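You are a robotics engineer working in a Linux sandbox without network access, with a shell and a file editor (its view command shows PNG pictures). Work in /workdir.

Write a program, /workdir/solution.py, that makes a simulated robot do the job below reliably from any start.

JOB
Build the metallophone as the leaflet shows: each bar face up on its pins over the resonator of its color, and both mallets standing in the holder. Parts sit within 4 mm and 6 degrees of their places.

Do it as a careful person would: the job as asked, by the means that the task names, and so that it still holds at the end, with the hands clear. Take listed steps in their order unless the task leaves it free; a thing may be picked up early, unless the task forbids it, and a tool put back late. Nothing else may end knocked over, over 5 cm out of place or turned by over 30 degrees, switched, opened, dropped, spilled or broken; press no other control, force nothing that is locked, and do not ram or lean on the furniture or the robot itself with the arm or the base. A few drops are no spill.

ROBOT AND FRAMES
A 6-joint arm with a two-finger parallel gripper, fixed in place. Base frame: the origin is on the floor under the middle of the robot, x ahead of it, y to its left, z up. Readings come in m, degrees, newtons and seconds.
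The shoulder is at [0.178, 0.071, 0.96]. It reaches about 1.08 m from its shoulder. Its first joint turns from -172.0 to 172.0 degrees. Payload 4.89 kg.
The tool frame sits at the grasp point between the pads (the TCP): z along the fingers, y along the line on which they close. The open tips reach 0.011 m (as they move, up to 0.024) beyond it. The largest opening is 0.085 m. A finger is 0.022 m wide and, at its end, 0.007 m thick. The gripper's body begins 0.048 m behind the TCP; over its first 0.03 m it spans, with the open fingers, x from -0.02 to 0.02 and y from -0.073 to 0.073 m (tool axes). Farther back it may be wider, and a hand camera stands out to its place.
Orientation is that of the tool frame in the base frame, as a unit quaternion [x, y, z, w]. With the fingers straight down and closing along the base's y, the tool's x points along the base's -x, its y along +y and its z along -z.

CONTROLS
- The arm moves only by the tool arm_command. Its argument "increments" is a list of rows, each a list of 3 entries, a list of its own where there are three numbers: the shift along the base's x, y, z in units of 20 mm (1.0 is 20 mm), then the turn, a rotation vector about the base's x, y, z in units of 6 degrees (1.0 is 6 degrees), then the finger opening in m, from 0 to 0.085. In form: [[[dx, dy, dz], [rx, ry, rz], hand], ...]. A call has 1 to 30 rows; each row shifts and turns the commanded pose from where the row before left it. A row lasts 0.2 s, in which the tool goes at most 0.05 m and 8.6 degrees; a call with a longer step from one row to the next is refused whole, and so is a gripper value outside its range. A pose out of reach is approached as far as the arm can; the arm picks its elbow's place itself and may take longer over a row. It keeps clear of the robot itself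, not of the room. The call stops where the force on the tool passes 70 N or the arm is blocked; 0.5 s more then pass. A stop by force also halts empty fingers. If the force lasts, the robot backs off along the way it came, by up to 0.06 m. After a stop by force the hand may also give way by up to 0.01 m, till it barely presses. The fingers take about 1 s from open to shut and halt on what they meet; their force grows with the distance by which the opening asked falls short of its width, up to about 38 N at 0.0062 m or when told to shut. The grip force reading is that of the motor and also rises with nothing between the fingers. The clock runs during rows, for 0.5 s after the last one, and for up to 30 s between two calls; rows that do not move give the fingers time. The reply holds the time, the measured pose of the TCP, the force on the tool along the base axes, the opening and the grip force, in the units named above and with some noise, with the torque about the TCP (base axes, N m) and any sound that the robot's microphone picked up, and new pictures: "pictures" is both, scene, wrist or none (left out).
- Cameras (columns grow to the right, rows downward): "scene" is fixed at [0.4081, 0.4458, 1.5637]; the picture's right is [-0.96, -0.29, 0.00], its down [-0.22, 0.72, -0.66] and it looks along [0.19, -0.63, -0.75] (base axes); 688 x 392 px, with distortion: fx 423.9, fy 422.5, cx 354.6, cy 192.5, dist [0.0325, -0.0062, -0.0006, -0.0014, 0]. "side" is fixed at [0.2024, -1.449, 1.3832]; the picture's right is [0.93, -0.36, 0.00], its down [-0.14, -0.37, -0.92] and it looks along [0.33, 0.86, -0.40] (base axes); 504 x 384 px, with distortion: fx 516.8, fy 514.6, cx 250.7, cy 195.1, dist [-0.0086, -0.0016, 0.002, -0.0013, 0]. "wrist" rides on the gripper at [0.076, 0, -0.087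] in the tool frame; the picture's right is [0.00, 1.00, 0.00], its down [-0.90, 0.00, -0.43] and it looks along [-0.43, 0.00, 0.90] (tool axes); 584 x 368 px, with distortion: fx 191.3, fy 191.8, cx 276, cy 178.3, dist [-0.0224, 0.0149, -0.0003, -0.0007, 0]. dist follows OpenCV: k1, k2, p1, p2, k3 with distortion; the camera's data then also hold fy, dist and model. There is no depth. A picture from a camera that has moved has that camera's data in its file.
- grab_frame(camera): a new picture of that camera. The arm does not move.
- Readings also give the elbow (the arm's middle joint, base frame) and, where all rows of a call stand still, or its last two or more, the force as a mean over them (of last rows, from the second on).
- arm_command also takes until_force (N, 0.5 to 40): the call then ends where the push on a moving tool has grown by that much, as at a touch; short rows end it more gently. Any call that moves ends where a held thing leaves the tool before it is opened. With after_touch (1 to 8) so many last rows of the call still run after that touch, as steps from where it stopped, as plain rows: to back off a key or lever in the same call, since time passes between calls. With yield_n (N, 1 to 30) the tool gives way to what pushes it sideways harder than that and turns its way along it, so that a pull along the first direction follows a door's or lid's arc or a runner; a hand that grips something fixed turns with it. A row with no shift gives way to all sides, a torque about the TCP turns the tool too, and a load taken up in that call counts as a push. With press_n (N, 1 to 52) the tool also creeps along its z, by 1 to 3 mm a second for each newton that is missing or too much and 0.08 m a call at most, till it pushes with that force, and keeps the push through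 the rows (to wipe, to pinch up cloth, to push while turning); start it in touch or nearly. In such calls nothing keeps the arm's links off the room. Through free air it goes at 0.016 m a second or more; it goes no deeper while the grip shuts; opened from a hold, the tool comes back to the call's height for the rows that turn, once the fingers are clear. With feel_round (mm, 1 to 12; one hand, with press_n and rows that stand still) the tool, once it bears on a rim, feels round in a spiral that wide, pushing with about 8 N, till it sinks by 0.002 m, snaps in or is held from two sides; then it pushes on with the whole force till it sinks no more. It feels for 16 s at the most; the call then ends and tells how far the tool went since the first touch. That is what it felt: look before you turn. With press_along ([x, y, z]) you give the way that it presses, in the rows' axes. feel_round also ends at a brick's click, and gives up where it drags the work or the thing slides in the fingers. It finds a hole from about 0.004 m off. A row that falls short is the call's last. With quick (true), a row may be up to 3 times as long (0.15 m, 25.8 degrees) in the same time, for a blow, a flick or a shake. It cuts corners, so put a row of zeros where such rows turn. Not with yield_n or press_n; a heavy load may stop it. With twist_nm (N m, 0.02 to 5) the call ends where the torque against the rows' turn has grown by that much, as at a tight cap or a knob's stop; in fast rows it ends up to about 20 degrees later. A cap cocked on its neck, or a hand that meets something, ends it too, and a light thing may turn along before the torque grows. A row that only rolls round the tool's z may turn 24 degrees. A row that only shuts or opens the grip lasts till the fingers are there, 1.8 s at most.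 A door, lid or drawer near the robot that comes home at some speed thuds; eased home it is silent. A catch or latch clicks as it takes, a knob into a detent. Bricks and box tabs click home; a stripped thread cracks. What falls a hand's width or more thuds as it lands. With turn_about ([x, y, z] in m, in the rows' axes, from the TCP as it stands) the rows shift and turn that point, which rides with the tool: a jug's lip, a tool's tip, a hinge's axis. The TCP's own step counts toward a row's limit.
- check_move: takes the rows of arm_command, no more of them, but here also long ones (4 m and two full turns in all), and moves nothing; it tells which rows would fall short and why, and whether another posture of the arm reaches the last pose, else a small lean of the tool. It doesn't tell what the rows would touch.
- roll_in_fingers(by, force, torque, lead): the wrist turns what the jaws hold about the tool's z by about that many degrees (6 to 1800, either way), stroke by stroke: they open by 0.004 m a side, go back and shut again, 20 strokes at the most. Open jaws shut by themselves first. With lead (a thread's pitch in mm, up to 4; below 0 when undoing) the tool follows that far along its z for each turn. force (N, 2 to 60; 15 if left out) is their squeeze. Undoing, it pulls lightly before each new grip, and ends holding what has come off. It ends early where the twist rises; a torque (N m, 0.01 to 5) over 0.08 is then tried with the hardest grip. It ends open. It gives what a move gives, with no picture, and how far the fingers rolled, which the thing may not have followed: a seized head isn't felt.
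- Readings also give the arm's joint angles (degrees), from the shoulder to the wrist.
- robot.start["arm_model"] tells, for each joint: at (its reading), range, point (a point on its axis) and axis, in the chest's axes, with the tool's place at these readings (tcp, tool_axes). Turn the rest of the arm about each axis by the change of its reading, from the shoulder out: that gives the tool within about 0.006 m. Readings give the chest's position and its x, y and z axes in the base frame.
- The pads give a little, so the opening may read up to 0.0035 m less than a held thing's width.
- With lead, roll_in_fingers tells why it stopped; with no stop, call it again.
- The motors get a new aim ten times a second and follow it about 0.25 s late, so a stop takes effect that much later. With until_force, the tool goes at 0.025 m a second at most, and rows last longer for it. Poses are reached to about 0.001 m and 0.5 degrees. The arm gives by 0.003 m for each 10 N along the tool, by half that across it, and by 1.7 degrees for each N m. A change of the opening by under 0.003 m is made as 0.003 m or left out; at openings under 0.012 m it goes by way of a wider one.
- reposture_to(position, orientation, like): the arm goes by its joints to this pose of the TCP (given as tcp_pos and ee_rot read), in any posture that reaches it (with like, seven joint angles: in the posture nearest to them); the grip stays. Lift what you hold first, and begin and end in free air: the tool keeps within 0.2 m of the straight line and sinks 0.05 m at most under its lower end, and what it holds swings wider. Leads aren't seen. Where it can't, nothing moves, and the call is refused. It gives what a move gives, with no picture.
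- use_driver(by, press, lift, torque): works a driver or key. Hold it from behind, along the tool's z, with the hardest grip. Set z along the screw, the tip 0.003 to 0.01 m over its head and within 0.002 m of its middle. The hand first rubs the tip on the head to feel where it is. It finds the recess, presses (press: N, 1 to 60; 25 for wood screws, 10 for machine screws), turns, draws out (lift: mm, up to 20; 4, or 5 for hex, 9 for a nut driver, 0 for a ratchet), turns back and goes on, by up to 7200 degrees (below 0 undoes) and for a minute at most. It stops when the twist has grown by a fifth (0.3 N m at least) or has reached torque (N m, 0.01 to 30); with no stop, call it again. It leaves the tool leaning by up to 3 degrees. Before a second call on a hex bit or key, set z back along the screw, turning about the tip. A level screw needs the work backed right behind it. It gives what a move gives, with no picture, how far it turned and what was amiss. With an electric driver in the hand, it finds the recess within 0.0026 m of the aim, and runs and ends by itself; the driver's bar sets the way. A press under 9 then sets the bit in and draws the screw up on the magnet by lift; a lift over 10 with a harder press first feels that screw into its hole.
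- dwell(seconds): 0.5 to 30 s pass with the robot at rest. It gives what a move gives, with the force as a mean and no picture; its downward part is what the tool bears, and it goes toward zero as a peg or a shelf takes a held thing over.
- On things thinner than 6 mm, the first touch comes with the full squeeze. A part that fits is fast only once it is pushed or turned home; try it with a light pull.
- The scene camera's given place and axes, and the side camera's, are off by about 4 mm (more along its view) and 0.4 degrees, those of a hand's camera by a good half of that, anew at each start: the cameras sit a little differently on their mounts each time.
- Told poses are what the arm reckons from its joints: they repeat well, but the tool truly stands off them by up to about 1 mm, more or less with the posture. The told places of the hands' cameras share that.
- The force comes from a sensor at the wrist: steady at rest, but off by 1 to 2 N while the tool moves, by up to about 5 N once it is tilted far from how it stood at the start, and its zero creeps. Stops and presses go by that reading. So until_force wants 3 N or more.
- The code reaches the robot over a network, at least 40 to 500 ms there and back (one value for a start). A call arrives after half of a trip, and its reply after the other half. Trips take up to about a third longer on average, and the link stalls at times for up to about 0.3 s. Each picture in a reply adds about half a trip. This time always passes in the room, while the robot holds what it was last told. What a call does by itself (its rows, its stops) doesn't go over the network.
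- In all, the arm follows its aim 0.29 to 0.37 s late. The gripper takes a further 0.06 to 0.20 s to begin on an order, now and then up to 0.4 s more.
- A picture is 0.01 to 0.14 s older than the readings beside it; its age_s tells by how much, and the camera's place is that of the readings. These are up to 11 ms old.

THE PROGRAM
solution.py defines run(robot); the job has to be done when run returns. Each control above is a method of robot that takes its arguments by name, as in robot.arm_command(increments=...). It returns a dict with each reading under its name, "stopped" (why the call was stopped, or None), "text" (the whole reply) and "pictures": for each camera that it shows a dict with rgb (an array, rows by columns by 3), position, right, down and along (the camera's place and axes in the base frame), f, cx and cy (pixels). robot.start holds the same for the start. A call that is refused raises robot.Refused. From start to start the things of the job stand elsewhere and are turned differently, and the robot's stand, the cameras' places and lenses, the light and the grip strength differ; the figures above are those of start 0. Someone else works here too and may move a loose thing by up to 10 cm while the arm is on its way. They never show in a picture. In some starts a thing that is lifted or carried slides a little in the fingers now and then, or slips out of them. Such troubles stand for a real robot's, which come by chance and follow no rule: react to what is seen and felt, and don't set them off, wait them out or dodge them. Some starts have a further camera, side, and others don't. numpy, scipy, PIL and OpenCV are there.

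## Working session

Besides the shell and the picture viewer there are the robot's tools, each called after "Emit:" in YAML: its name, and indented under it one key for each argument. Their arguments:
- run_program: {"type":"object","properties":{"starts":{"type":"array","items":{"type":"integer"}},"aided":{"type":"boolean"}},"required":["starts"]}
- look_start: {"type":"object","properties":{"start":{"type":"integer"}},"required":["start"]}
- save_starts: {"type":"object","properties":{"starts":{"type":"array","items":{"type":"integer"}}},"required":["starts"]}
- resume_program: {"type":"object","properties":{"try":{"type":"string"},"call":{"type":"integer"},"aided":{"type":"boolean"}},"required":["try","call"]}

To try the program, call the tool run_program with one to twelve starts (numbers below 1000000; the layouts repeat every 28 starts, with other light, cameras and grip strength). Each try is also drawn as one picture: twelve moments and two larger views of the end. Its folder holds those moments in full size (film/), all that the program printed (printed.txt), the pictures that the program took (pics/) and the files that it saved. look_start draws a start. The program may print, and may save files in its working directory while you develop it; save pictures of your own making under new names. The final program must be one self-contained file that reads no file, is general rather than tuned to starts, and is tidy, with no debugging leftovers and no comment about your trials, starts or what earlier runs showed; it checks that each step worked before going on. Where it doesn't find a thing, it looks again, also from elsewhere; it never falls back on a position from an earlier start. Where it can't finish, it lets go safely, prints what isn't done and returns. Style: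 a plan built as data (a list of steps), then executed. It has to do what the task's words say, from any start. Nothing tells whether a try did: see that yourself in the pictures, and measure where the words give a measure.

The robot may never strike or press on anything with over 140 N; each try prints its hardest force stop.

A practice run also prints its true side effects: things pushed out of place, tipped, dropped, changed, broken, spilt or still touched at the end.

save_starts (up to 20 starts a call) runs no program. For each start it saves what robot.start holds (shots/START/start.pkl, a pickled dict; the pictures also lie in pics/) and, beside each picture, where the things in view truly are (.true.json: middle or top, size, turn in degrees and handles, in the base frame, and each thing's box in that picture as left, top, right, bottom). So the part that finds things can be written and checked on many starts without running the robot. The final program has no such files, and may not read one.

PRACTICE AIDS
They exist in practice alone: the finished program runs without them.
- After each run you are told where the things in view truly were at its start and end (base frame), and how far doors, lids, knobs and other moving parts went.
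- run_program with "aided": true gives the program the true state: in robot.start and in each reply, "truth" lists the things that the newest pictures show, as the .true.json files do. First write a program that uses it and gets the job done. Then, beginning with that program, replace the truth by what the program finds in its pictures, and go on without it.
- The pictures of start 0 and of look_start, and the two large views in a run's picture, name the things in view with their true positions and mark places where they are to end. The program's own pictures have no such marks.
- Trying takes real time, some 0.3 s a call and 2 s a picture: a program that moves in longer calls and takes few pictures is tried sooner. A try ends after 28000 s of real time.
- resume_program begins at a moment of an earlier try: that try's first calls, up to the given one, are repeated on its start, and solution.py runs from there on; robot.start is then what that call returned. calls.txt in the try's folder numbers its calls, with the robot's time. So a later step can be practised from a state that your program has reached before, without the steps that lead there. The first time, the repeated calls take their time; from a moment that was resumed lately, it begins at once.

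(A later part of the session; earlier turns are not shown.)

```bash
cd /workdir && cat src/f_arm.py src/g_bench.py
```

```text
# ---------------------------------------------------------------- moving the arm

LANDING, DRIFT = 0.3 * MM, 0.8 * MM  # how far a move ends from its aim, and how far the aim strays in a metre of moves


class Trouble(Exception):
    """A step went wrong in a way that a fresh look and another attempt may mend."""


class Arm:
    """The robot's controls in terms of tool poses, which are reckoned as the hand's camera reckons them.

    The robot takes only steps, so aim keeps an estimate of its commanded pose, with doubt as its variance.
    """

    def __init__(self, robot):
        self.robot, self.reply = robot, robot.start
        self.opening = min(robot.start['gripper_width'], OPEN)
        self.mount, self.offset = np.eye(4), np.zeros(3)
        self.view(robot.start['pictures']['wrist'])
        self.aim, self.doubt = self.pose, LANDING ** 2

    @property
    def pose(self):
        return pose(self.reply['tcp_pos'] + self.offset, Rotation.from_quat(self.reply['ee_rot']).as_matrix())

    @property
    def width(self):
        return self.reply['gripper_width']

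    def view(self, picture):
        view = View(picture, self.mount, min(self.width, OPEN))
        view.tool = view.told @ inverse(HAND_CAMERA)
        self.offset = view.tool[:3, 3] - self.reply['tcp_pos']
        dbg('picture', self, view, picture)  #dbg
        return view

    def _send(self, rows, **options):
        self.reply = self.robot.arm_command(increments=rows, **options)
        dbg('sent', self, rows, options)  #dbg
        return self.reply['stopped']

    def follow(self, way, **options):
        """Move through these poses; gives why the arm stopped short, or None."""
        for first in range(0, len(way), 30):
            poses = np.r_[[self.aim], way[first:first + 30]]
            shifts = np.diff(poses[:, :3, 3], axis=0)
            turns = rotvec(poses[1:, :3, :3] @ np.swapaxes(poses[:-1, :3, :3], 1, 2))
            stopped = self._send([[(a / 0.02).tolist(), (b / 6).tolist(), self.opening] for a, b in zip(shifts, turns)], **options)
            here = self.pose[:3, 3]
            if stopped and 'until_force' in options:  # a touch leaves the aim on the way, as far along as the tool got
                along = np.sum((here - poses[:-1, :3, 3]) * shifts, 1) / (np.sum(shifts ** 2, 1) + 1e-12)
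                points = poses[:-1, :3, 3] + np.clip(along, 0, 1)[:, None] * shifts
                row = np.linalg.norm(points - here, axis=1).argmin()
                self.aim = pose(points[row], poses[row + 1, :3, :3])
                return stopped
            if stopped or np.linalg.norm(here - poses[-1, :3, 3]) > 6 * MM:
                self.aim, self.doubt = self.pose, 4 * LANDING ** 2
                return stopped or 'it fell short'
            self.doubt += DRIFT ** 2 * np.linalg.norm(shifts, axis=1).sum()
            trust = self.doubt / (self.doubt + LANDING ** 2)
            dbg('   off', ((here - poses[-1, :3, 3]) * 1e3).round(1), rotvec(self.pose[:3, :3] @ poses[-1, :3, :3].T).round(2))  #dbg
            self.aim, self.doubt = shifted(poses[-1], trust * (here - poses[-1, :3, 3])), (1 - trust) * self.doubt
        return None

    def go(self, *targets):
        """Move through free air by way of these poses, pausing at each so that no corner is cut."""
        legs = [sweep(a, b, 0.035) for a, b in zip((self.aim,) + targets, targets) if not np.allclose(a, b)]
        stopped = self.follow([tool for leg in legs for tool in [*leg, leg[-1]]][:-1])
        if stopped:
            raise Trouble(f'the arm stopped on its way ({stopped})')

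    def feel(self, *legs, force=5.0):
        """Move slowly along legs, each a pose and a length of step; gives whether a touch ended the move early."""
        starts = [self.aim] + [target for target, _ in legs]
        way = np.concatenate([sweep(start, *leg) for start, leg in zip(starts, legs)])
        return self.follow(way, until_force=force) is not None

    def fingers(self, opening):
        self.opening = float(np.clip(opening, 0, OPEN))
        self._send([[[0, 0, 0], [0, 0, 0], self.opening]] * 2)

    def look(self):
        self._send([[[0, 0, 0], [0, 0, 0], self.opening]], pictures='wrist')
        return self.view(self.reply['pictures']['wrist'])


# ---------------------------------------------------------------- the bench and what lies on it

WORKSPACE = ((0.3, 1.2), (-0.8, 0.6), (0.66, 1.1))
BENCH_HEIGHTS = (0.70, 0.80)
SURE, LIKELY, UNLIKELY = 0.66, 0.48, 0.27
SEATED = 4 * MM
USUAL, TOPPLED, RAISED = range(3)  # scopes of a search: for a part that lies as usual, in any way, or on top of something
VIEW_SLACK, MOUNT_SLACK = spreads(0.25, 0.04), spreads(3, 0.3)


class Bench:
    """What is known of the things on the table."""

    def __init__(self, parts):
        self.frame, self.mat, self.leaflet, self.parts = Frame(), Mat(), Leaflet(), parts
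        self.level = None  # the height of the mat's top
        self.random = np.random.default_rng(0)

    def things(self, *but):
        return [thing for thing in [self.frame, self.mat, self.leaflet] + self.parts
                if thing.pose is not None and thing not in but]

    def obstacles(self, *but):
        """The things, and also the seats of parts that were left there and have not been seen since."""
        return self.things(*but) + [Body(part.name, part.shape, self.frame.pose @ part.seat)
                                    for part in self.missing if part.placed]

    @property
    def built(self):
        return [self.frame] + [part for part in self.parts if part.seated]

    @property
    def missing(self):
        return [part for part in self.parts if part.pose is None]

    def region(self, middle, half):
        """The space over the table within half of this place."""
        heights = (self.level - (MAT_THICKNESS + 5) * MM, self.level + 0.25)
        return tuple((middle[k] - half[k], middle[k] + half[k]) for k in range(2)) + (heights,)

    def guesses(self, part, views, region, scope):
        """Poses to start a part's search from."""
        shape, others, random = part.shape, self.things(part), self.random
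        levels = self.level + np.array([-MAT_THICKNESS, 1 if isinstance(part, (Tube, Rail)) else 9]) * MM
        if isinstance(part, Tube):
            return np.concatenate([tube_guesses(shape, views, region, levels + rise * MM, others, random, scope == USUAL)
                                   for rise in ((12, FRAME_TOP) if scope == RAISED else (0,))])
        stances = part.stances[:1] if scope == USUAL else part.stances
        found = [along_edges(shape, stance, views, levels, random, 16000 if k < 2 else 4000) for k, stance in enumerate(stances)]
        if scope == RAISED:
            lines = raised_lines(views, region, self.level, others, random)
            found += [along_lines(shape, stance, lines, random) for stance in stances[:3]]
        return np.concatenate(found)

    def find(self, part, views, least, region, scope):
        """Search these views for a part; a find that is not clear enough only becomes its lead."""
        others = self.things(part)
        for view in views:
            view.leave_out([other for other in others if isinstance(other, Part) and not other.seated])
        score = search(part, self.guesses(part, views, region, scope), views, region, others, self.random, part.lead)
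        dbg('find', part.name, round(score, 2), part.pose is not None and (part.middle - self.frame.pose[:3, 3]).round(4) * 1e3, part.pose is not None and angle(part.pose[:3, 2], Z).round(1), scope)  #dbg
        part.lead, part.pose = (part.pose, None) if score < least else (None, part.pose)
        if part.pose is not None and part.letter:
            read_letter(part, views)
        elif part.pose is not None and isinstance(part, Mallet) and lies_flat(part):  # only its cradles keep it level
            part.pose = levelled(part, part.rests if part.middle[2] < self.level + 11 * MM else part.stances[:1])

    def find_missing(self, views, least, region=None):
        """Search for the missing parts; the plain and clear finds come first, as they rule out false ones."""
        region = region or self.region(self.frame.pose[:3, 3], (0.36, 0.56))
        for bar, scope in ((SURE, USUAL), (SURE, TOPPLED), (SURE, RAISED), ((SURE + least) / 2, TOPPLED), (least, RAISED)):
            for part in sorted(self.missing, key=lambda part: [Bar, Rail, Mallet, Tube].index(type(part))):
                self.find(part, views, bar, region, scope)

    def find_fixtures(self, views):
        """Search for the frame, the leaflet and the mat, three times each for the best; gives whether all were found."""
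        for thing in self.things():
            thing.pose = None
        for thing in (self.frame, self.leaflet, self.mat):
            region, levels = WORKSPACE, BENCH_HEIGHTS
            if thing is not self.frame:
                region, levels = self.region(self.frame.pose[:3, 3], (0.36, 0.56)), self.level + np.array([-MAT_THICKNESS, 1]) * MM
            for _ in range(3):
                guesses = along_edges(thing.shape, thing.stances[0], views, levels, self.random, 16000)
                score = search(thing, guesses, views, region, self.things(thing), self.random, thing.pose)
                dbg('find', thing.name, round(score, 2))  #dbg
            if score < LIKELY:
                thing.pose = None
                return False
            self.level = self.frame.pose[2, 3]
        if self.mat.pose[:3, 0] @ self.frame.pose[:3, 1] < 0:  # its long battens are at the frame's wide end
            self.mat.pose = self.mat.pose @ pose(rotation=turn(Z, 180))
        return True

    def refine_fixtures(self, views):
        """Measure them anew from closer views; gives whether these show them about where they were."""
        for thing in (self.frame, self.leaflet, self.mat, self.frame):
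            guesses = thing.pose @ nudge(self.random.normal(0, spreads(8, 1), (1500, 6)))
            score = search(thing, guesses, views, WORKSPACE, [], self.random)
            self.calibrate(views)
        dbg('refined', round(score, 2))  #dbg
        return score > LIKELY

    def calibrate(self, views):
        """Fit the things and the seat of the hand's camera to all these views at once."""
        things, self.mat.pose[2, 3] = self.things(self.leaflet), self.frame.pose[2, 3]
        loose = {thing: spreads(4, 2) for thing in things}
        for thing in things:
            if lies_flat(thing) or thing in (self.frame, self.mat) and levelled(thing) is not None:
                thing.pose, loose[thing] = levelled(thing), spreads(4, (0.02, 0.02, 2))
        pivots = {thing: thing.room_axes for thing in things}
        fit(loose, views, self.things(), (5, 3), mount=MOUNT_SLACK, pivots=pivots)
        fit(loose, views, self.things(), (2.5, 2), slack=VIEW_SLACK, mount=MOUNT_SLACK, pivots=pivots)
        self.level = self.mat.pose[2, 3] = self.frame.pose[2, 3]
        dbg('calibrated', mmdeg(views[0].mount), self.frame.pose[:3, 3])  #dbg

    def measure(self, part, view):
        """Correct the pose of a loose part from a close view; gives whether the view shows it there."""
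        before, others, bonus = part.pose, self.things(), 1.2 if lies_flat(part) else 1.0
        fit({part: spreads(1.5, 4)}, [view], others, (6, 4, 2.5, 2))
        trials, part.pose = [(support(part, [view], others), part.pose)], before
        if levelled(part) is not None:
            fit_level(part, [view], others, (6, 4, 2.5, 2), 0.5)
            trials.append((bonus * support(part, [view], others), part.pose))
        score, part.pose = max(trials, key=lambda trial: trial[0])
        if part.rolls:
            part.pose = pose(part.pose[:3, 3], axes_from(part.pose[:3, 2], before[:3, 0]))
        dbg('measure', part.name, np.round([t[0] for t in trials], 2), mmdeg(inverse(before) @ part.pose))  #dbg
        if part.letter:
            read_letter(part, [view])
        return score > LIKELY

    def forget_moved(self, views, place, distance):
        """Forget the loose parts near this place that the views should show but do not; gives whether there are any."""
        missing = self.missing
        for part in self.things(self.mat, self.leaflet, *self.built):
            before, others = part.pose, self.things()
            if part.distance(place[None], distance)[0] < distance and agreement(part, views, others)[1] > 20:
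                fit({part: spreads(2, 2)}, views, others, (3, 2))
                score = support(part, views, others)
                part.pose = before if score > UNLIKELY else None
                dbg('check', part.name, round(score, 2)) if score < 0.4 else 0  #dbg
        return self.missing != missing

    def built_support(self, views):
        """How well these views confirm the frame and what is seated on it, and how many points that is of."""
        shares, counts = np.transpose([agreement(thing, views, self.things()) for thing in self.built])
        return shares @ counts / (counts.sum() + 15), counts.sum()

    def register(self, view):
        """Move the frame and all that is seated on it to where this view shows them; gives whether it confirms them."""
        top = apply(self.frame.pose, [FRAME_TOP * MM * Z])[0]
        upright = pose(np.r_[top[:2], self.level], axes_from(Z, self.frame.pose[:3, 0]))
        self.move_built(upright @ inverse(self.frame.pose))
        rigid = {thing: spreads(0.001, 0.001) for thing in self.built}
        fit(rigid, [view], self.things(), (5, 3), slack=spreads(1.5, 0.2))
        fit(rigid, [view], self.things(), (2, 1.5), slack=spreads(0.5, 0.1))
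        confirmed = self.built_support([view])[0] > 0.4
        if confirmed:
            self.move_built(view.told @ view.mount @ inverse(view.pose))
        view.slack = np.eye(4)
        dbg('register', mmdeg(inverse(upright) @ self.frame.pose), confirmed)  #dbg
        return confirmed

    def follow_frame(self, views):
        """If these views show that the frame has been moved, search for it and move what is built with it."""
        before, (share, count) = self.frame.pose, self.built_support(views)
        dbg('follow_frame', round(share, 2), round(count))  #dbg
        if share < UNLIKELY and count > 100:
            steps = self.random.normal(0, spreads((50, 50, 0), (0, 0, 8)), (20000, 6))
            score = search(self.frame, before @ nudge(steps), views, WORKSPACE, [self.leaflet], self.random)
            found, self.frame.pose = self.frame.pose, before
            if score > UNLIKELY:
                self.move_built(found @ inverse(before))

    def move_built(self, motion):
        for thing in self.built:
            thing.pose = motion @ thing.pose

    def seat_of(self, part):
        """Where the part belongs; a bar follows the pins of the two rails."""
        seat = self.frame.pose @ part.seat
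        if isinstance(part, Bar):
            pins = np.concatenate([apply(rail.pose, np.outer(Rail.PINS * MM, X) + FELT_TOP * MM * Z)
                                   for rail in self.parts if isinstance(rail, Rail)])
            ends = np.array([pins[np.linalg.norm(pins - key, axis=1).argmin()] for key in apply(seat, part.keys)])
            seat = pose(ends.mean(0) + BAR_THICKNESS * MM * seat[:3, 2], axes_from(seat[:3, 2], ends[1] - ends[0]))
        return seat

    def sits(self, part, views):
        """Check whether these views show the part in its seat; if not, it counts as missing."""
        leans = self.seat_of(part) @ nudge(self.random.normal(0, spreads(0, (part.sway, part.sway, 0)), (300, 6)))
        part.pose = seat = leans[rate(part.shape, leans, views, [], 1.5 * MM).argmax()]
        fit({part: spreads(1, 1.5)}, views, self.things(), (5, 3, 2, 1.5))
        miss = np.linalg.norm(apply(part.pose, part.keys) - apply(seat, part.keys), axis=1).max()
        part.seated = miss < SEATED and support(part, views, self.things()) > (part.faintest if part.placed else SURE)
        dbg('verify', part.name, round(support(part, views, self.things()), 2), round(miss * 1e3, 1), mmdeg(inverse(seat) @ part.pose), part.seated)  #dbg
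        part.pose = seat if part.seated else None
        if part.seated:
            fit({part: spreads((0.3, 0.3, 0.01), (0.01, 0.01, 0.2))}, views, self.things(), (2, 1.5))
        return part.seated
```

```bash
cd /workdir && cat src/h_plan.py
```

```text
# ---------------------------------------------------------------- choosing grips and ways

STAND_OFF = 0.05
TRAVEL_HEIGHT = 0.1
DETOUR = 8.0  # the cost from which on it pays to look for a better way
SPARES = 7 * MM, 4 * MM, 1.6 * MM  # by how much each finger stands clear of a part, as far as there is room

# The part is taken with grip.tools[take], and brought with grip.tools[leave] to a rest or, if that is None, its seat.
Carry = namedtuple('Carry', 'cost grip take leave rest drop')


def backed(tools, distance):
    return shifted(tools, -distance * tools[..., :3, 2])


def crowding(bench, middles, radii, obstacles):
    """A cost that grows as these sets of balls come near the obstacles or the table; infinite where they touch."""
    gaps = [middles[..., 2] - bench.level + MAT_THICKNESS * MM]
    gaps += [obstacle.distance(middles, radii + 0.02) for obstacle in obstacles]
    gaps = (np.array(gaps) - radii).min(-1)
    return np.where(gaps.min(0) > 0.5 * MM, np.sum(np.exp(-gaps / (4 * MM)) - np.exp(-5), 0), np.inf)


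def access(bench, part, at, hold, spare=SPARES[1]):
    """For each variant of a grip, the cost of taking or leaving the part at this pose, or at each of these."""
    tools = at[..., None, :, :] @ hold.tools
    above = shifted(backed(tools, STAND_OFF), 0.04 * Z)
    cost = np.where(np.isfinite(strain(above)), strain(tools), np.inf)
    worst = np.zeros(cost.shape)
    for way in (tools, backed(tools, 0.012), backed(tools, 0.03), above):
        able = np.isfinite(cost + worst)
        if able.any():
            balls = robot_balls(way[able], min(hold.width + 2 * spare, OPEN))
            worst[able] = np.maximum(worst[able], crowding(bench, *balls, bench.obstacles(part)))
    for miss in part.misses:
        cost += 3 * np.exp(-np.sum(((tools - miss)[..., :3, :] / (1, 1, 0.3, 0.015)) ** 2, (-1, -2)))
    return cost + worst + hold.cost / 2


def letting_go(bench, part, at, hold, longest):
    """For each variant of a grip, the cost of leaving the part at this pose or these, and how far above it is let go."""
    drops = np.arange(1.5 * MM, longest, 3.5 * MM)
    costs = np.array([access(bench, part, shifted(at, drop * Z), hold) + (drop / 0.012) ** 2 for drop in drops])
    return costs.min(0), drops[costs.argmin(0)]


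def on_mat(bench, point):
    return np.all(np.abs(apply(inverse(bench.mat.pose), [point])[0, :2]) < bench.mat.shape.bounds[1][:2])


def resting_poses(bench, part):
    """Poses in which the part can lie free on the strip of mat in front of the frame."""
    poses = []
    for rest, yaw in product(part.rests, range(0, 360, 30)):
        rotation = bench.frame.pose[:3, :3] @ turn(Z, yaw) @ rest
        places = apply(bench.frame.pose, list(product(np.arange(-0.2, -0.07, 0.015), np.arange(-0.16, 0.17, 0.04), [0])))
        some = pose(places - rotation @ part.shape.bounds[0], rotation)
        some = shifted(some, np.outer(bench.level - lowest(part.shape, some), Z))
        points = np.concatenate([apply(some, part.shape.skin[::3]) + rise * Z for rise in (0, 0.05, 0.09)], 1)
        inside = np.abs(apply(inverse(bench.mat.pose), points))[..., :2].max(1)
        room = np.min([thing.distance(points, 0.06).min(1) for thing in bench.things(part, bench.mat)], 0)
        room = np.minimum(room, 2 * (bench.mat.shape.bounds[1][1] - inside[:, 1]))
        room[inside[:, 0] > 0.24] = 0
        if room.max() > 6 * MM:
            poses.append(some[room.argmax()])
    return np.array(poses).reshape(-1, 4, 4)


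def leaning(part, rests):
    """For each of these resting poses, the poses from which the part tips into it."""
    tipped = rests[:, None] @ pose(rotation=part.leans)
    points = apply(tipped, part.shape.skin)
    feet = points[..., 2].argmin(-1)[..., None, None]
    flat = np.broadcast_to(apply(rests, part.shape.skin)[:, None], points.shape)
    return shifted(tipped, np.take_along_axis(flat - points, feet, 2)[:, :, 0])


def pair(hold, at, takes, goal, leaves, reversal=0.0):
    """The cheapest variants to take and to leave a part with, counting the wrist's turn and the part's reversal."""
    rolls = posture(at @ hold.tools).roll[:, None] - posture(goal @ hold.tools).roll
    costs = takes[:, None] + leaves + np.abs(rolls) / 900 + reversal * (1 - np.eye(len(takes)))
    return (costs.min(), hold, *np.unravel_index(costs.argmin(), costs.shape))


def choose_carry(bench, part, takes):
    """The cheapest way to bring the part to its seat, or to a rest from which it can be taken there.

    takes lists the grips to choose from, each with what it costs to take the part with its variants.
    """
    takes = sorted([take for take in takes if np.isfinite(take[1]).any()], key=lambda take: take[1].min() + take[0].stops)
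    best, seat = Carry(np.inf, *[None] * 5), bench.seat_of(part)
    for hold, costs in takes:
        if not hold.stops and costs.min() < best.cost:
            leaves, drops = letting_go(bench, part, seat, hold, part.longest_drop)
            way = pair(hold, part.pose, costs, seat, leaves, DETOUR if part.letter else 0)
            best = min(best, Carry(*way, None, drops[way[3]]), key=lambda carry: carry.cost)
    rests = resting_poses(bench, part) if takes and best.cost > DETOUR else []
    if len(rests):
        onward = np.full(len(rests), 4 * DETOUR)
        for hold in [hold for hold in part.grips if hold.cost < AWKWARD]:
            costs = access(bench, part, rests, hold).min(1) + 1.5 * DETOUR * hold.stops
            if np.any(costs < onward):
                costs += 0 if hold.stops else letting_go(bench, part, seat, hold, part.longest_drop)[0].min()
                onward = np.minimum(onward, costs)
        onward = np.add.outer(onward + 1, np.linalg.norm(rotvec(part.leans), axis=1) / 20).ravel()
        rests = leaning(part, rests).reshape(-1, 4, 4)
        for hold, costs in takes[:20]:
            leaves, drops = letting_go(bench, part, rests, hold, 13 * MM)
            leaves += onward[:, None]
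            rest = leaves.min(1).argmin()
            way = pair(hold, part.pose, costs, rests[rest], leaves[rest])
            best = min(best, Carry(*way, rests[rest], drops[rest, way[3]]), key=lambda carry: carry.cost)
    return best


def usable_grips(part):
    """The grips that can get hold of the part as it lies: a flat one slips out of jaws that close aslant."""
    flat = not part.rolls and lies_flat(part)
    return [hold for hold in part.grips if not flat or abs((part.pose @ hold.tools[0])[2, 1]) < 0.1]


def choose_take(bench, part):
    """The best carry for a loose part, and by how much each finger is to stand clear of it."""
    options = []
    for limit, spare in product((AWKWARD, np.inf), SPARES):
        takes = [(hold, access(bench, part, part.pose, hold, spare)) for hold in usable_grips(part) if hold.cost < limit]
        options.append((choose_carry(bench, part, takes), spare))
        if options[-1][0].cost < DETOUR:
            break
    return min(options, key=lambda option: option[0].cost - option[1] / (2 * MM))


def shoves(bar):
    """Ways to move a flat bar with the shut fingers: its motions on the way, and the holds that push it so."""
    half = bar.shape.bounds[1] / MM
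    for end, side, degrees in product((-1, 1), (-1, 1), (7, 11)):  # swinging one end aside
        pivot = pose(-end * half * X * MM)
        yield (pivot @ pose(rotation=turn(Z, -end * side * np.linspace(0, degrees, 3))) @ inverse(pivot),
               [grip((half + np.abs(hand @ (11, 7.4, 0)) + (-lap, 4, 0)) * (end, side, 0), hand, 0, 2.5, 1)
                for hand in turn(Z, (0, 90, 180, 270)) @ DOWN for lap in (5, 11)])
    for end, length in product((-1, 1), (0.03, 0.06, 0.1, 0.15, 0.21, 0.28)):  # sliding it endwise
        yield (pose(np.outer(np.linspace(0, -end * length, 6), X)),
               [grip((end * (half[0] + 11.4), 11 * sin(lean), 11 * sin(abs(lean)) - 2.5), turn(X, lean) @ turn(Z, yaw) @ DOWN, 0, 0, 1)
                for yaw in (-90, 90) for lean in (0, -25, 25, -45, 45)])


def choose_shove(bench, part):
    """The bar to push so that the fingers get at the part, and the tool's poses on the way; None if no push helps."""
    best, skin = (np.inf, None, None), apply(part.pose, part.shape.skin)
    for bar in bench.things(*bench.built):
        if bar.letter and abs(bar.pose[2, 2]) > cos(10) and bar.distance(skin).min() < 0.02:
            before, level = bar.pose, pose(bar.middle, axes_from(Z, bar.pose[:3, 0]))
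            for motions, holds in shoves(bar):
                poses = level @ motions @ inverse(level) @ before
                swept = apply(poses, bar.shape.core)
                if on_mat(bench, poses[-1, :3, 3]) and all(
                        thing.distance(swept).min() > 0 for thing in bench.obstacles(bar, bench.mat, part)):
                    costs = np.array([access(bench, bar, level @ motions, hold, 0).max() for hold in holds])
                    if costs.min() < best[0]:
                        bar.pose = poses[-1]
                        cost = costs.min() + min(access(bench, part, part.pose, hold).min() for hold in usable_grips(part))
                        bar.pose, way = before, level @ motions @ holds[costs.argmin()].tools[0]
                        best = min(best, (cost + np.linalg.norm(motions[-1, :3, 3]) / 0.05, bar, way), key=lambda option: option[0])
    return best[1:]


def rising(tool, rise):
    """Poses that raise the tool: straight up as far as the arm reaches, and from there on drawn toward it."""
    inward = unit((SHOULDER - tool[:3, 3]) * (X + Y))
    options = shifted(tool, np.linspace(0, max(rise, 0), 8)[:, None, None] * Z + np.outer(np.arange(25) * 4 * MM, inward))
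    pulls = np.argmax(posture(options).span < LONGEST_SPAN, 1)
    return ([options[np.argmax(pulls > 0) - 1, 0]] if pulls[-1] and not pulls[0] else []) + [options[-1, pulls[-1]]]


def way_out(bench, tool, opening, held, obstacles):
    """Tool poses that draw the hand and the points that it holds from under what overhangs them; none if nothing does."""
    middles, radii = robot_balls(tool, opening)
    middles, radii = np.r_[middles, apply(tool, held)], np.r_[radii, np.zeros(len(held))]
    rises, options = np.outer(np.arange(1, 21) * 6 * MM, Z), []
    for length, lift, heading in [(0, 0, 0), *product((0.015, 0.03, 0.06, 0.1, 0.15), (0.01, 0.003, 0.02), range(0, 360, 30))]:
        up, out = lift * Z, lift * Z + turn(Z, heading) @ X * length
        points = middles + np.r_[np.linspace(up, out, round(length / 0.005)), out + rises][:, None]
        gaps = np.min([obstacle.distance(points, radii + 1 * MM) for obstacle in obstacles], 0) - radii
        scrape = np.sum(np.maximum(-0.5 * MM - gaps, 0)) + (0 if np.isfinite(strain(shifted(tool, out))) else 1)
        options.append((scrape + length / 20, [shifted(tool, up), shifted(tool, out)] if length else []))
        if scrape < 1 * MM:
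            return options[-1][1]
    return min(options, key=lambda option: option[0])[1]


def route(bench, start, end, opening, part=None):
    """Poses to pass from start to end: out and up, across at the lowest height that is clear of everything, and down."""
    held = np.zeros((0, 3)) if part is None else apply(inverse(start) @ part.pose, part.shape.skin[::2])
    obstacles, routes = bench.obstacles(part), []
    leave, arrive = ([tool] + way_out(bench, tool, opening, held, obstacles) for tool in (start, end))
    for height in np.arange(TRAVEL_HEIGHT, 0.3, 0.02):
        up, down = (way + rising(way[-1], bench.level + height - apply(way[-1], np.r_[held, [0.024 * Z]])[:, 2].min())
                    for way in (leave, arrive))
        way = sweep(up[-1], down[-1], 0.015)
        middles, radii = robot_balls(way, opening)
        balls = np.concatenate([middles, apply(way, held)], 1), np.r_[radii, np.zeros(len(held))] + 8 * MM
        cost = crowding(bench, *balls, obstacles).max() + (0 if np.isfinite(strain(way)).all() else 50)
        routes.append((min(cost, 100) + height, up[1:] + down[::-1]))
        if cost < 0.3:
            break
    return min(routes, key=lambda option: option[0])[1]


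def viewpoint(bench, target, yaw, tilt, distance):
    """A tool pose from which the hand's camera looks at the target, leaning outward as far as the reach needs."""
    outward = unit(np.cross(target - SHOULDER, Z))
    for extra, farther in product(range(0, 46, 9), (0, 0.04, 0.08)):
        rotation = turn(outward, extra) @ turn(Z, yaw) @ tilted(tilt)
        tool = pose(target - rotation @ (HAND_CAMERA[:3, 3] + (distance + farther) * unit(Z - 0.14 * X)), rotation)
        if np.isfinite(strain(tool)) and posture(tool).span < 0.785:
            if bench.frame.pose is None or crowding(bench, *robot_balls(tool, OPEN), bench.obstacles()) < 0.1:
                return tool
    return None
```

```bash
cd /workdir && cat src/i_job.py
```

```text
# ---------------------------------------------------------------- the job

# Looks of the hand's camera: the point looked at (mm), the tool's yaw and tilt, and the distance (mm).
# Overviews are given in the base frame, the others from the instrument's frame or from a part.
OVERVIEWS = [((950, -150, 800), 0, 30, 500)] + [((720, y, 750), 0, 0, 450) for y in (100, -150, -400)]
SURVEY = [((-150, -350, 0), 0, 0, 250), ((10, -350, 0), 0, 20, 250), ((-170, -20, 0), 0, 25, 250),
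          ((-150, 310, 0), 0, 0, 250), ((20, 310, 0), 0, 15, 250), ((0, 300, 0), 90, 20, 230),
          ((0, 60, 75), 90, 30, 200), ((110, -20, 0), 150, 0, 270), ((40, -340, 0), 150, 0, 250),
          ((-150, 0, 0), -90, 15, 230), ((0, -60, 75), -90, 25, 200)]
AROUND = [((0, 0, 0), -60, 10, 250), ((0, 0, 0), 0, 25, 250), ((0, 0, 0), 70, 10, 250), ((0, 0, 0), 140, 0, 250)]
INSPECTION = [((0, 80, 90), 0, 20, 200), ((0, -80, 90), 0, 20, 230), ((0, -200, 90), 60, 45, 260)]
ATTEMPTS = 9
HOVER = 6 * MM  # how far above its entry a part is measured against its place

# Rounds of feeling for a seat: the number of tries, and by how much (mm) the camera may misjudge the part's distance.
FEELING = [(8, 1.2), (16, 2.2), (24, 3.5)]

# How far a held part may be off, across the fingers, between them and upward as it was taken:
# if it came from a flat top, and if it leaned or has slid.
FIRM, LOOSE = spreads((0.6, 0.3, 0.08), (0.15, 0.1, 0.1)), spreads((1.5, 0.5, 1.0), (0.5, 2, 0.3))


class Builder:
    """The steps of the job.

    part is the one in work, and source is where it was last taken from. While it is held, hold is the grip on it,
    in_hand its pose in the tool's frame and doubt how far that may be off, along the axes of doubt_axes.
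    """

    def __init__(self, robot, parts):
        self.arm, self.bench = Arm(robot), Bench(parts)
        self.room_views = [View(picture) for name, picture in robot.start['pictures'].items() if name != 'wrist']
        self.part = self.source = self.hold = self.in_hand = self.doubt = self.doubt_axes = None

    def travel(self, target):
        held = None if self.hold is None else self.part
        if held:
            held.pose = self.arm.aim @ self.in_hand
        self.arm.go(*route(self.bench, self.arm.aim, target, self.arm.width, held))

    def looks(self, origin, places):
        views, self.arm.opening = [], OPEN
        for point, yaw, tilt, distance in places:
            tool = viewpoint(self.bench, origin + np.multiply(point, MM), yaw, tilt, distance * MM)
            if tool is not None:
                self.travel(tool)
                views.append(self.arm.look())
        return views

    # ---- finding

    def survey(self):
        """Find the frame, what stands around it and the parts, and learn how the hand's camera sits."""
        bench, views = self.bench, []
        for point, yaw, tilt, distance in OVERVIEWS:
            self.arm.go(viewpoint(bench, np.multiply(point, MM), yaw + bench.random.uniform(-10, 10), tilt, distance * MM))
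            views.append(self.arm.look())
        if not bench.find_fixtures(views + self.room_views):
            raise Trouble('the frame, its mat and the leaflet were not all found')
        views += self.looks(bench.frame.pose[:3, 3], SURVEY)
        if not bench.refine_fixtures(views):
            raise Trouble('the frame is not where it was first seen')
        bench.find_missing(views, LIKELY)
        bench.calibrate(views)
        if bench.missing:
            self.scan([])

    def scan(self, views):
        """Look all over the table, from new places each time, for the parts that are missing or have been moved."""
        bench = self.bench
        views += self.looks(bench.frame.pose[:3, 3] + bench.random.uniform(-0.03, 0.03, 3) * (X + Y), SURVEY)
        bench.follow_frame(views)
        bench.forget_moved(views, bench.frame.middle, np.inf)
        bench.find_missing(views, SURE)
        for part in bench.missing:
            if part.pose is None and part.lead is not None:
                place = apply(part.lead, [part.shape.bounds[0]])[0]
                bench.find_missing(views + self.looks(place, AROUND), LIKELY, bench.region(place, (0.15, 0.15)))

    def relocate(self):
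        """Find the part in work: first where it was left or along the hand's last way, then all over the table."""
        bench, place = self.bench, np.r_[self.arm.pose[:2, 3], self.bench.level]
        if self.part.placed:
            place = apply(bench.seat_of(self.part), [self.part.shape.bounds[0]])[0]
        elif self.source is not None:
            place[:2] += np.clip(self.source[:2] - place[:2], -0.08, 0.08)
        views = self.looks(place, AROUND)
        bench.follow_frame(views)
        bench.sits(self.part, views)
        bench.forget_moved(views, place, 0.25)
        bench.find_missing(views, SURE, bench.region(place, (0.22, 0.22)))
        if bench.missing:
            self.scan(views)
        if self.part.pose is None:
            raise Trouble('it was not found')

    # ---- handling

    def make_room(self):
        """If it helps, push one end of a bar aside so that the fingers get at the part in work."""
        arm, (bar, way) = self.arm, choose_shove(self.bench, self.part)
        if bar:
            dbg('shove', bar.name)  #dbg
            arm.opening, self.source = 0, self.part.middle
            self.travel(backed(way[0], STAND_OFF))
            if not arm.feel((backed(way[0], 6 * MM), 5 * MM), (way[0], 2 * MM)):
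                arm.feel((way[-1], 3 * MM), force=12)
            arm.go(backed(arm.aim, STAND_OFF))
            bar.pose = None

    def take(self, wary):
        """Look at the part from close by, grip it and check the grip; gives the planned carry."""
        arm, bench, part = self.arm, self.bench, self.part
        for _ in range(3):
            carry, spare = choose_take(bench, part)
            if carry.grip is None:
                self.make_room()
                raise Trouble('no grip on it is in reach and clear of the other things')
            dbg('carry', part.name, round(carry.cost, 2), carry.take, carry.leave, carry.rest is not None, carry.drop, mmdeg(carry.grip.tools[0]))  #dbg
            planned = part.pose @ carry.grip.tools[carry.take]
            arm.opening = min(carry.grip.width + 2 * spare, OPEN)
            self.travel(backed(planned, STAND_OFF))
            view = arm.look()
            if not bench.measure(part, view):
                raise Trouble('it is not where it was')
            if wary and bench.forget_moved([view], part.middle, 0.13):
                raise Trouble('something near it has been moved')
            tool = part.pose @ carry.grip.tools[carry.take]
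            if np.all(np.abs(step_of(inverse(planned) @ tool)) < spreads(3, 3)):
                break
        arm.feel((backed(tool, 0.04), 5 * MM), (backed(tool, 6 * MM), 5 * MM), (tool, 2 * MM))
        if np.linalg.norm(arm.pose[:3, 3] - tool[:3, 3]) > 3 * MM:
            part.misses.append(tool)
            raise Trouble('the fingers met something on their way to it')
        arm.fingers(0)
        off = step_of(inverse(arm.pose) @ tool) * [1, 0, 1, 0, 1, 0]
        self.hold, self.in_hand = carry.grip, nudge(off) @ inverse(carry.grip.tools[carry.take])
        self.doubt, self.source = FIRM if lies_flat(part) else LOOSE, part.middle
        self.doubt_axes = pose(rotation=axes_from(arm.pose[2, :3], np.cross(Y, arm.pose[2, :3])))
        if not self.holds():
            part.misses.append(tool)
            raise Trouble('the fingers did not get hold of it')
        part.placed = False
        return carry

    def holds(self):
        return self.hold is not None and max(self.hold.width - 4.5 * MM, 0.8 * MM) < self.arm.width < self.hold.width + 3.5 * MM

    def check_grip(self):
        if not self.holds():
            raise Trouble('it has slipped from the fingers')

    def watch(self):
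        """Measure where the frame stands and how the part sits in the fingers; gives whether it has slid."""
        arm, bench, part, before = self.arm, self.bench, self.part, self.in_hand
        view = arm.look()
        self.check_grip()
        starts, trials = [(view.tool @ before, self.doubt)], []
        if not isinstance(part, Mallet):  # its plain handle lies in line with the camera, so only touch tells of a slide
            guesses = view.tool @ nudge(bench.random.normal(0, spreads((6, 0.3, 6), (0.5, 8, 0.5)), (3000, 6))) @ before
            guesses = guesses[np.argsort(-rate(part.shape, guesses, [view], [], 1.5 * MM))[:60]]
            starts += [(guess, LOOSE) for guess in [view.tool @ before, *best_apart(part.shape, guesses, 2 * MM, 4)]]
        for part.pose, doubt in starts:
            fit({part: doubt}, [view], bench.things(), (4, 2.5, 2), pivots={part: inverse(before) @ self.doubt_axes})
            trials.append((support(part, [view], bench.things()) * (1 if trials else 1.12), part.pose, doubt))
        score, part.pose, self.doubt = max(trials, key=lambda trial: trial[0])
        if not bench.register(view):
            raise Trouble('the frame is not where it was')
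        self.in_hand = inverse(view.tool) @ part.pose
        slide = step_of(self.in_hand @ inverse(before))
        dbg('watch', np.round([t[0] for t in trials], 2), mmdeg(nudge(slide)), 'keys', ((apply(part.pose, part.keys) - apply(bench.seat_of(part), part.keys)) * 1e3).round(1).tolist())  #dbg
        if score < UNLIKELY:
            raise Trouble('it cannot be made out in the fingers')
        return np.any(np.abs(slide) > spreads(3, 3))

    def bring(self, goal, carry):
        """Carry the held part to a goal pose, in the way round that the carry has chosen."""
        self.in_hand = self.in_hand @ carry.grip.tools[carry.take] @ inverse(carry.grip.tools[carry.leave])
        self.travel(goal @ inverse(self.in_hand))
        self.check_grip()

    def replan(self, stops=0):
        """The best carry for the part as it now sits in the fingers."""
        turns = self.hold.tools @ inverse(self.hold.tools[0])
        hold = Grip(turns @ inverse(self.in_hand), self.hold.width, 0, max(stops, self.hold.stops))
        self.part.pose = self.arm.pose @ self.in_hand
        return choose_carry(self.bench, self.part, [(hold, np.r_[0, np.full(len(turns) - 1, np.inf)])])

    def gap(self):
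        """How far the held part's keys are from their places."""
        keys = self.part.keys
        return np.mean(apply(self.arm.pose @ self.in_hand, keys) - apply(self.bench.seat_of(self.part), keys), 0)

    def feel_in(self, drop, tries, spread):
        """Feel the held part down to drop above its seat; gives whether it went in.

        errors are guesses at how far it is from where it seems to be. Each time that it catches, those that
        do not explain this lose belief, and the next try goes where most belief is left.
        """
        arm, part, random = self.arm, self.part, self.bench.random
        sight = unit(apply(self.in_hand, part.keys).mean(0) - HAND_CAMERA[:3, 3])
        ways = np.r_[np.diag((spread / 2, 0.4 + spread / 12, spread / 2)), [spread * sight]] @ arm.pose[:3, :3].T
        errors = random.standard_t(3, (30000, 4)) @ ways * MM
        errors = errors[np.linalg.norm(errors, axis=1) < 10 * MM]
        home, belief = pose(arm.pose[:3, 3] - self.gap(), arm.aim[:3, :3]), np.ones(len(errors))
        place, start, (force, stride) = np.zeros(3), part.entry + HOVER, part.touch
        for _ in range(tries):
            line, engaged = shifted(home, place), max(min(start - 10 * MM, part.entry - HOVER), drop)
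            arm.feel((shifted(arm.aim, (start - self.gap()[2]) * Z), 3 * MM), (shifted(line, start * Z), 1.5 * MM),
                     (shifted(line, engaged * Z), stride), (shifted(line, drop * Z), 2.7 * stride), force=force)
            self.check_grip()
            gap = self.gap()
            dbg('insert', round((gap[2] - part.entry) * 1e3, 1), 'aim', (place[:2] * 1e3).round(1), 'at', (gap[:2] * 1e3).round(1), 'sight', unit(ways[3]).round(1), round(gap[2] * 1e3, 1), round(drop * 1e3, 1))  #dbg
            if gap[2] < max(drop + 3 * MM, part.longest_drop):
                return True
            met = gap + random.uniform(0.4, 1, (len(errors), 1)) * (place - gap) * (X + Y)  # the push bends the hand aside
            belief *= part.catches(met + errors + random.normal(0, 0.25 * MM, errors.shape))
            places = -random.choice(errors, 400, p=belief / belief.sum()) * (X + Y)
            place = places[np.exp(-np.sum((places[:, None] - places) ** 2, 2) / (0.9 * MM) ** 2).sum(1).argmax()]
            start = gap[2] + 2 * MM if np.linalg.norm((place - gap)[:2]) < 1.5 * MM else max(gap[2], part.entry) + 3 * MM
        arm.go(shifted(arm.aim, (part.entry + 12 * MM - self.gap()[2]) * Z))
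        return False

    def insert(self, drop):
        """Lower the held part into its seat; gives False if it has slid in the fingers instead."""
        for tries, spread in FEELING:
            self.arm.feel((shifted(self.bench.seat_of(self.part), (self.part.entry + HOVER) * Z) @ inverse(self.in_hand), 5 * MM))
            if self.watch():
                return False
            if self.feel_in(drop, tries, spread):
                return True
        raise Trouble('it does not go into its place')

    def release(self):
        self.arm.fingers(self.arm.opening or self.arm.width + 8 * MM)
        self.hold = None
        self.arm.go(backed(self.arm.aim, STAND_OFF))

    def set_down(self, carry):
        """Lay the held part on the mat; if it is left to tip over, it has to be found anew."""
        arm = self.arm
        self.bring(shifted(carry.rest, 0.09 * Z), carry)
        rest = carry.rest @ inverse(self.in_hand)
        arm.feel((shifted(rest, (carry.drop + 5 * MM) * Z), 5 * MM), (shifted(rest, carry.drop * Z), 1.5 * MM), force=4)
        self.check_grip()
        self.part.pose, self.source = shifted(arm.pose @ self.in_hand, -carry.drop * Z), None
        if levelled(self.part) is None:
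            self.source, self.part.pose = self.part.middle, None
        self.release()

    def deliver(self, carry):
        """Put the held part into its seat and look whether it sits there, or put it down where it can be taken better."""
        bench, part = self.bench, self.part
        for _ in range(5):
            if carry.grip is None:
                break
            if carry.rest is not None:
                return self.set_down(carry)
            self.bring(shifted(bench.seat_of(part), (part.entry + 0.025) * Z), carry)
            if not self.watch() and self.insert(carry.drop):
                part.placed = True
                self.release()
                view, part.pose = self.arm.look(), bench.seat_of(part)
                if not (bench.register(view) and bench.sits(part, [view])):
                    raise Trouble('it does not sit in its place')
                return None
            carry = self.replan()
        raise Trouble('it keeps sliding in the fingers')

    def let_go(self):
        """After trouble: put down what is held, draw the open hand back, and forget where the part in work is."""
        arm, part = self.arm, self.part
        carry = self.replan(stops=1) if self.holds() else None
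        if carry and carry.grip:
            self.set_down(carry)
        elif part:
            if carry or self.hold and arm.width > 3 * MM:  # lower it until it meets something
                arm.feel((shifted(arm.aim, (self.bench.level - arm.aim[2, 3]) * Z), 4 * MM))
            self.release()
        if part:
            part.pose, part.seated = None, False

    # ---- steps

    def install(self, part):
        """Bring one part to its place, by way of the mat where it has to be taken anew."""
        self.part = part
        for _ in range(6):
            wary = part.pose is not None
            if not wary:
                self.relocate()
            if not part.seated:
                self.deliver(self.take(wary))
            if part.seated:
                self.part = self.source = None
                return
        raise Trouble('it cannot be laid so that a grip suits its place')

    def inspect(self):
        """Look over the bars and the mallets, and put back what has left its place."""
        bench, parts = self.bench, [part for part in self.bench.parts if isinstance(part, (Bar, Mallet))]
        for _ in range(2):
            for part in parts:
                if not part.seated:
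                    self.install(part)
            views = self.looks(bench.frame.pose[:3, 3], INSPECTION)
            bench.register(views[0])
            if all([bench.sits(part, views) for part in parts]):
                return
        raise Trouble('not all parts are seen in their places')

    def carry_out(self, step):
        """Run a step, letting go and trying again where it goes wrong; gives the last trouble if it never works."""
        problem = None
        for attempt in range(ATTEMPTS + 1):
            try:
                if problem:
                    self.let_go()
                if attempt < ATTEMPTS:
                    return step()
            except Exception as trouble:  # be it a failed check, a refused call or a fit that broke down
                dbg('TROUBLE', trouble, '' if isinstance(trouble, Trouble) else 'CRASH ' + __import__('traceback').format_exc())  #dbg
                problem = trouble
        return problem


def run(robot):
    parts = [*map(Tube, range(8)), Rail(1), Rail(-1), *map(Bar, range(8)), Mallet(1), Mallet(-1)]
    builder = Builder(robot, parts)
    plan = [('find the parts', builder.survey)]
    plan += [(f'fit the {part.name}', partial(builder.install, part)) for part in parts]
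    plan += [('inspect the instrument', builder.inspect)]
    for number, (name, step) in enumerate(plan):
        dbg('STEP', name)  #dbg
        problem = builder.carry_out(step)
        if problem:
            print(f'Could not {name}: {problem}. Not done: {", ".join(name for name, _ in plan[number:])}.')
            return
    print('The metallophone is built.')
```

```bash
cd /workdir && grep -n -B1 -A3 "by a pin" v/src_021/c_parts.py; grep -l "pin rail" runs/*/log.txt 2>/dev/null | head -3; ls runs | tr '\n' ' '; echo; grep -H "carry.*pin rail.* True" runs/*/log.txt | tail -40
```

```text
95-        grips += [grip((x, side * (11 * cos(tilt) - 6), z), turn(X, -side * tilt) @ turn(Z, yaw) @ DOWN, 3.8, 0, 2,
96:                       AWKWARD + (z - 23) / 3, 1)  # by a pin, for a rail that is hemmed in or lies on its side
97-                  for x in self.PINS[3:5] for side in (-1, 1) for yaw in (-90, 90) for tilt in (0, 45, 55, 65) for z in (23, 26, 29)]
98-        seat = pose((side * rail_x(0) * MM, 0, FRAME_TOP * MM), axes_from(Z, (side * RAIL_SLANT, 1, 0)))
99-        super().__init__(f'{"far" if side > 0 else "near"} pin rail', shape, seat, PEG_HEIGHT, grips,
runs/008_start3/log.txt
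runs/010_start3/log.txt
runs/011_start3/log.txt
002_start1 004_start0 005_start17 005_start3 006_start13 006_start14 006_start18 006_start19 006_start22 006_start25 006_start27 006_start28 006_start29 006_start38 006_start4 006_start48 007_start13 007_start18 007_start20 007_start23 007_start38 007_start9 008_start3 009_start3 010_start3 011_start3 012_start3 013_start0 013_start25 013_start3 013_start9 014_start0 014_start10 014_start13 014_start19 014_start22 014_start25 014_start3 014_start9 015_start0 015_start47 015_start49 015_start57 016_start47 017_start3 018_start32 018_start37 018_start41 018_start45 018_start50 018_start66 020_start39 020_start53 020_start55 020_start69 020_start75 020_start85 021_start34 021_start42 021_start52 021_start56 021_start76 021_start77 022_start52 023_start0 024_start0 025_start0 026_start114 026_start117 026_start119 026_start120 026_start124 026_start127 027_start141 027_start156 027_start158 027_start163 027_start164 027_start166 028_start156 029_start158 
runs/013_start25/log.txt:carry near pin rail 6.96 1 0 True 0.0015 [ 20.03 -20.28  36.98 -94.15 -94.15 -49.01]
runs/014_start25/log.txt:carry near pin rail 6.91 1 0 True 0.0015 [ 20.03 -20.28  36.98 -94.15 -94.15 -49.01]
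runs/018_start45/log.txt:carry far pin rail 6.96 1 1 True 0.0015 [ 20.03 -20.28  36.98 -94.15 -94.15 -49.01]
runs/020_start39/log.txt:carry near pin rail 3.86 1 1 True 0.0015 [ 20.03   5.    47.37 127.28 127.28   0.  ]
runs/020_start53/log.txt:carry near pin rail 6.9 0 0 True 0.0015 [ 20.03  20.28  36.98  94.15  94.15 -49.01]
runs/027_start156/log.txt:carry far pin rail 9.11 0 0 True 0.0085 [-20.03  20.74  33.3   87.26 -87.26  55.59]
runs/027_start156/log.txt:carry far pin rail 9.03 1 1 True 0.0085 [ 20.03 -20.74  33.3  -87.26 -87.26 -55.59]
runs/027_start156/log.txt:carry far pin rail 9.32 0 0 True 0.0085 [ 20.03  20.74  33.3   87.26 -87.26  55.59]
runs/028_start156/log.txt:carry far pin rail 8.79 1 0 True 0.005 [ 20.03  20.74  38.77  87.26 -87.26  55.59]
runs/028_start156/log.txt:carry far pin rail 10.29 0 0 True 0.012 [ 20.03  20.74  38.77  87.26  87.26 -55.59]
runs/028_start156/log.txt:carry far pin rail 9.16 0 0 True 0.005 [-20.03  20.74  38.77  87.26 -87.26  55.59]
runs/028_start156/log.txt:carry far pin rail 10.34 1 1 True 0.012 [ 20.03 -20.74  38.77 -87.26  87.26  55.59]
runs/028_start156/log.txt:carry far pin rail 11.65 0 0 True 0.005 [ 20.03  20.74  38.77  87.26 -87.26  55.59]
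runs/028_start156/log.txt:carry far pin rail 12.45 0 0 True 0.012 [ 20.03  20.74  38.77  87.26  87.26 -55.59]
runs/028_start156/log.txt:carry far pin rail 11.48 1 0 True 0.005 [-20.03  20.74  38.77  87.26 -87.26  55.59]
```

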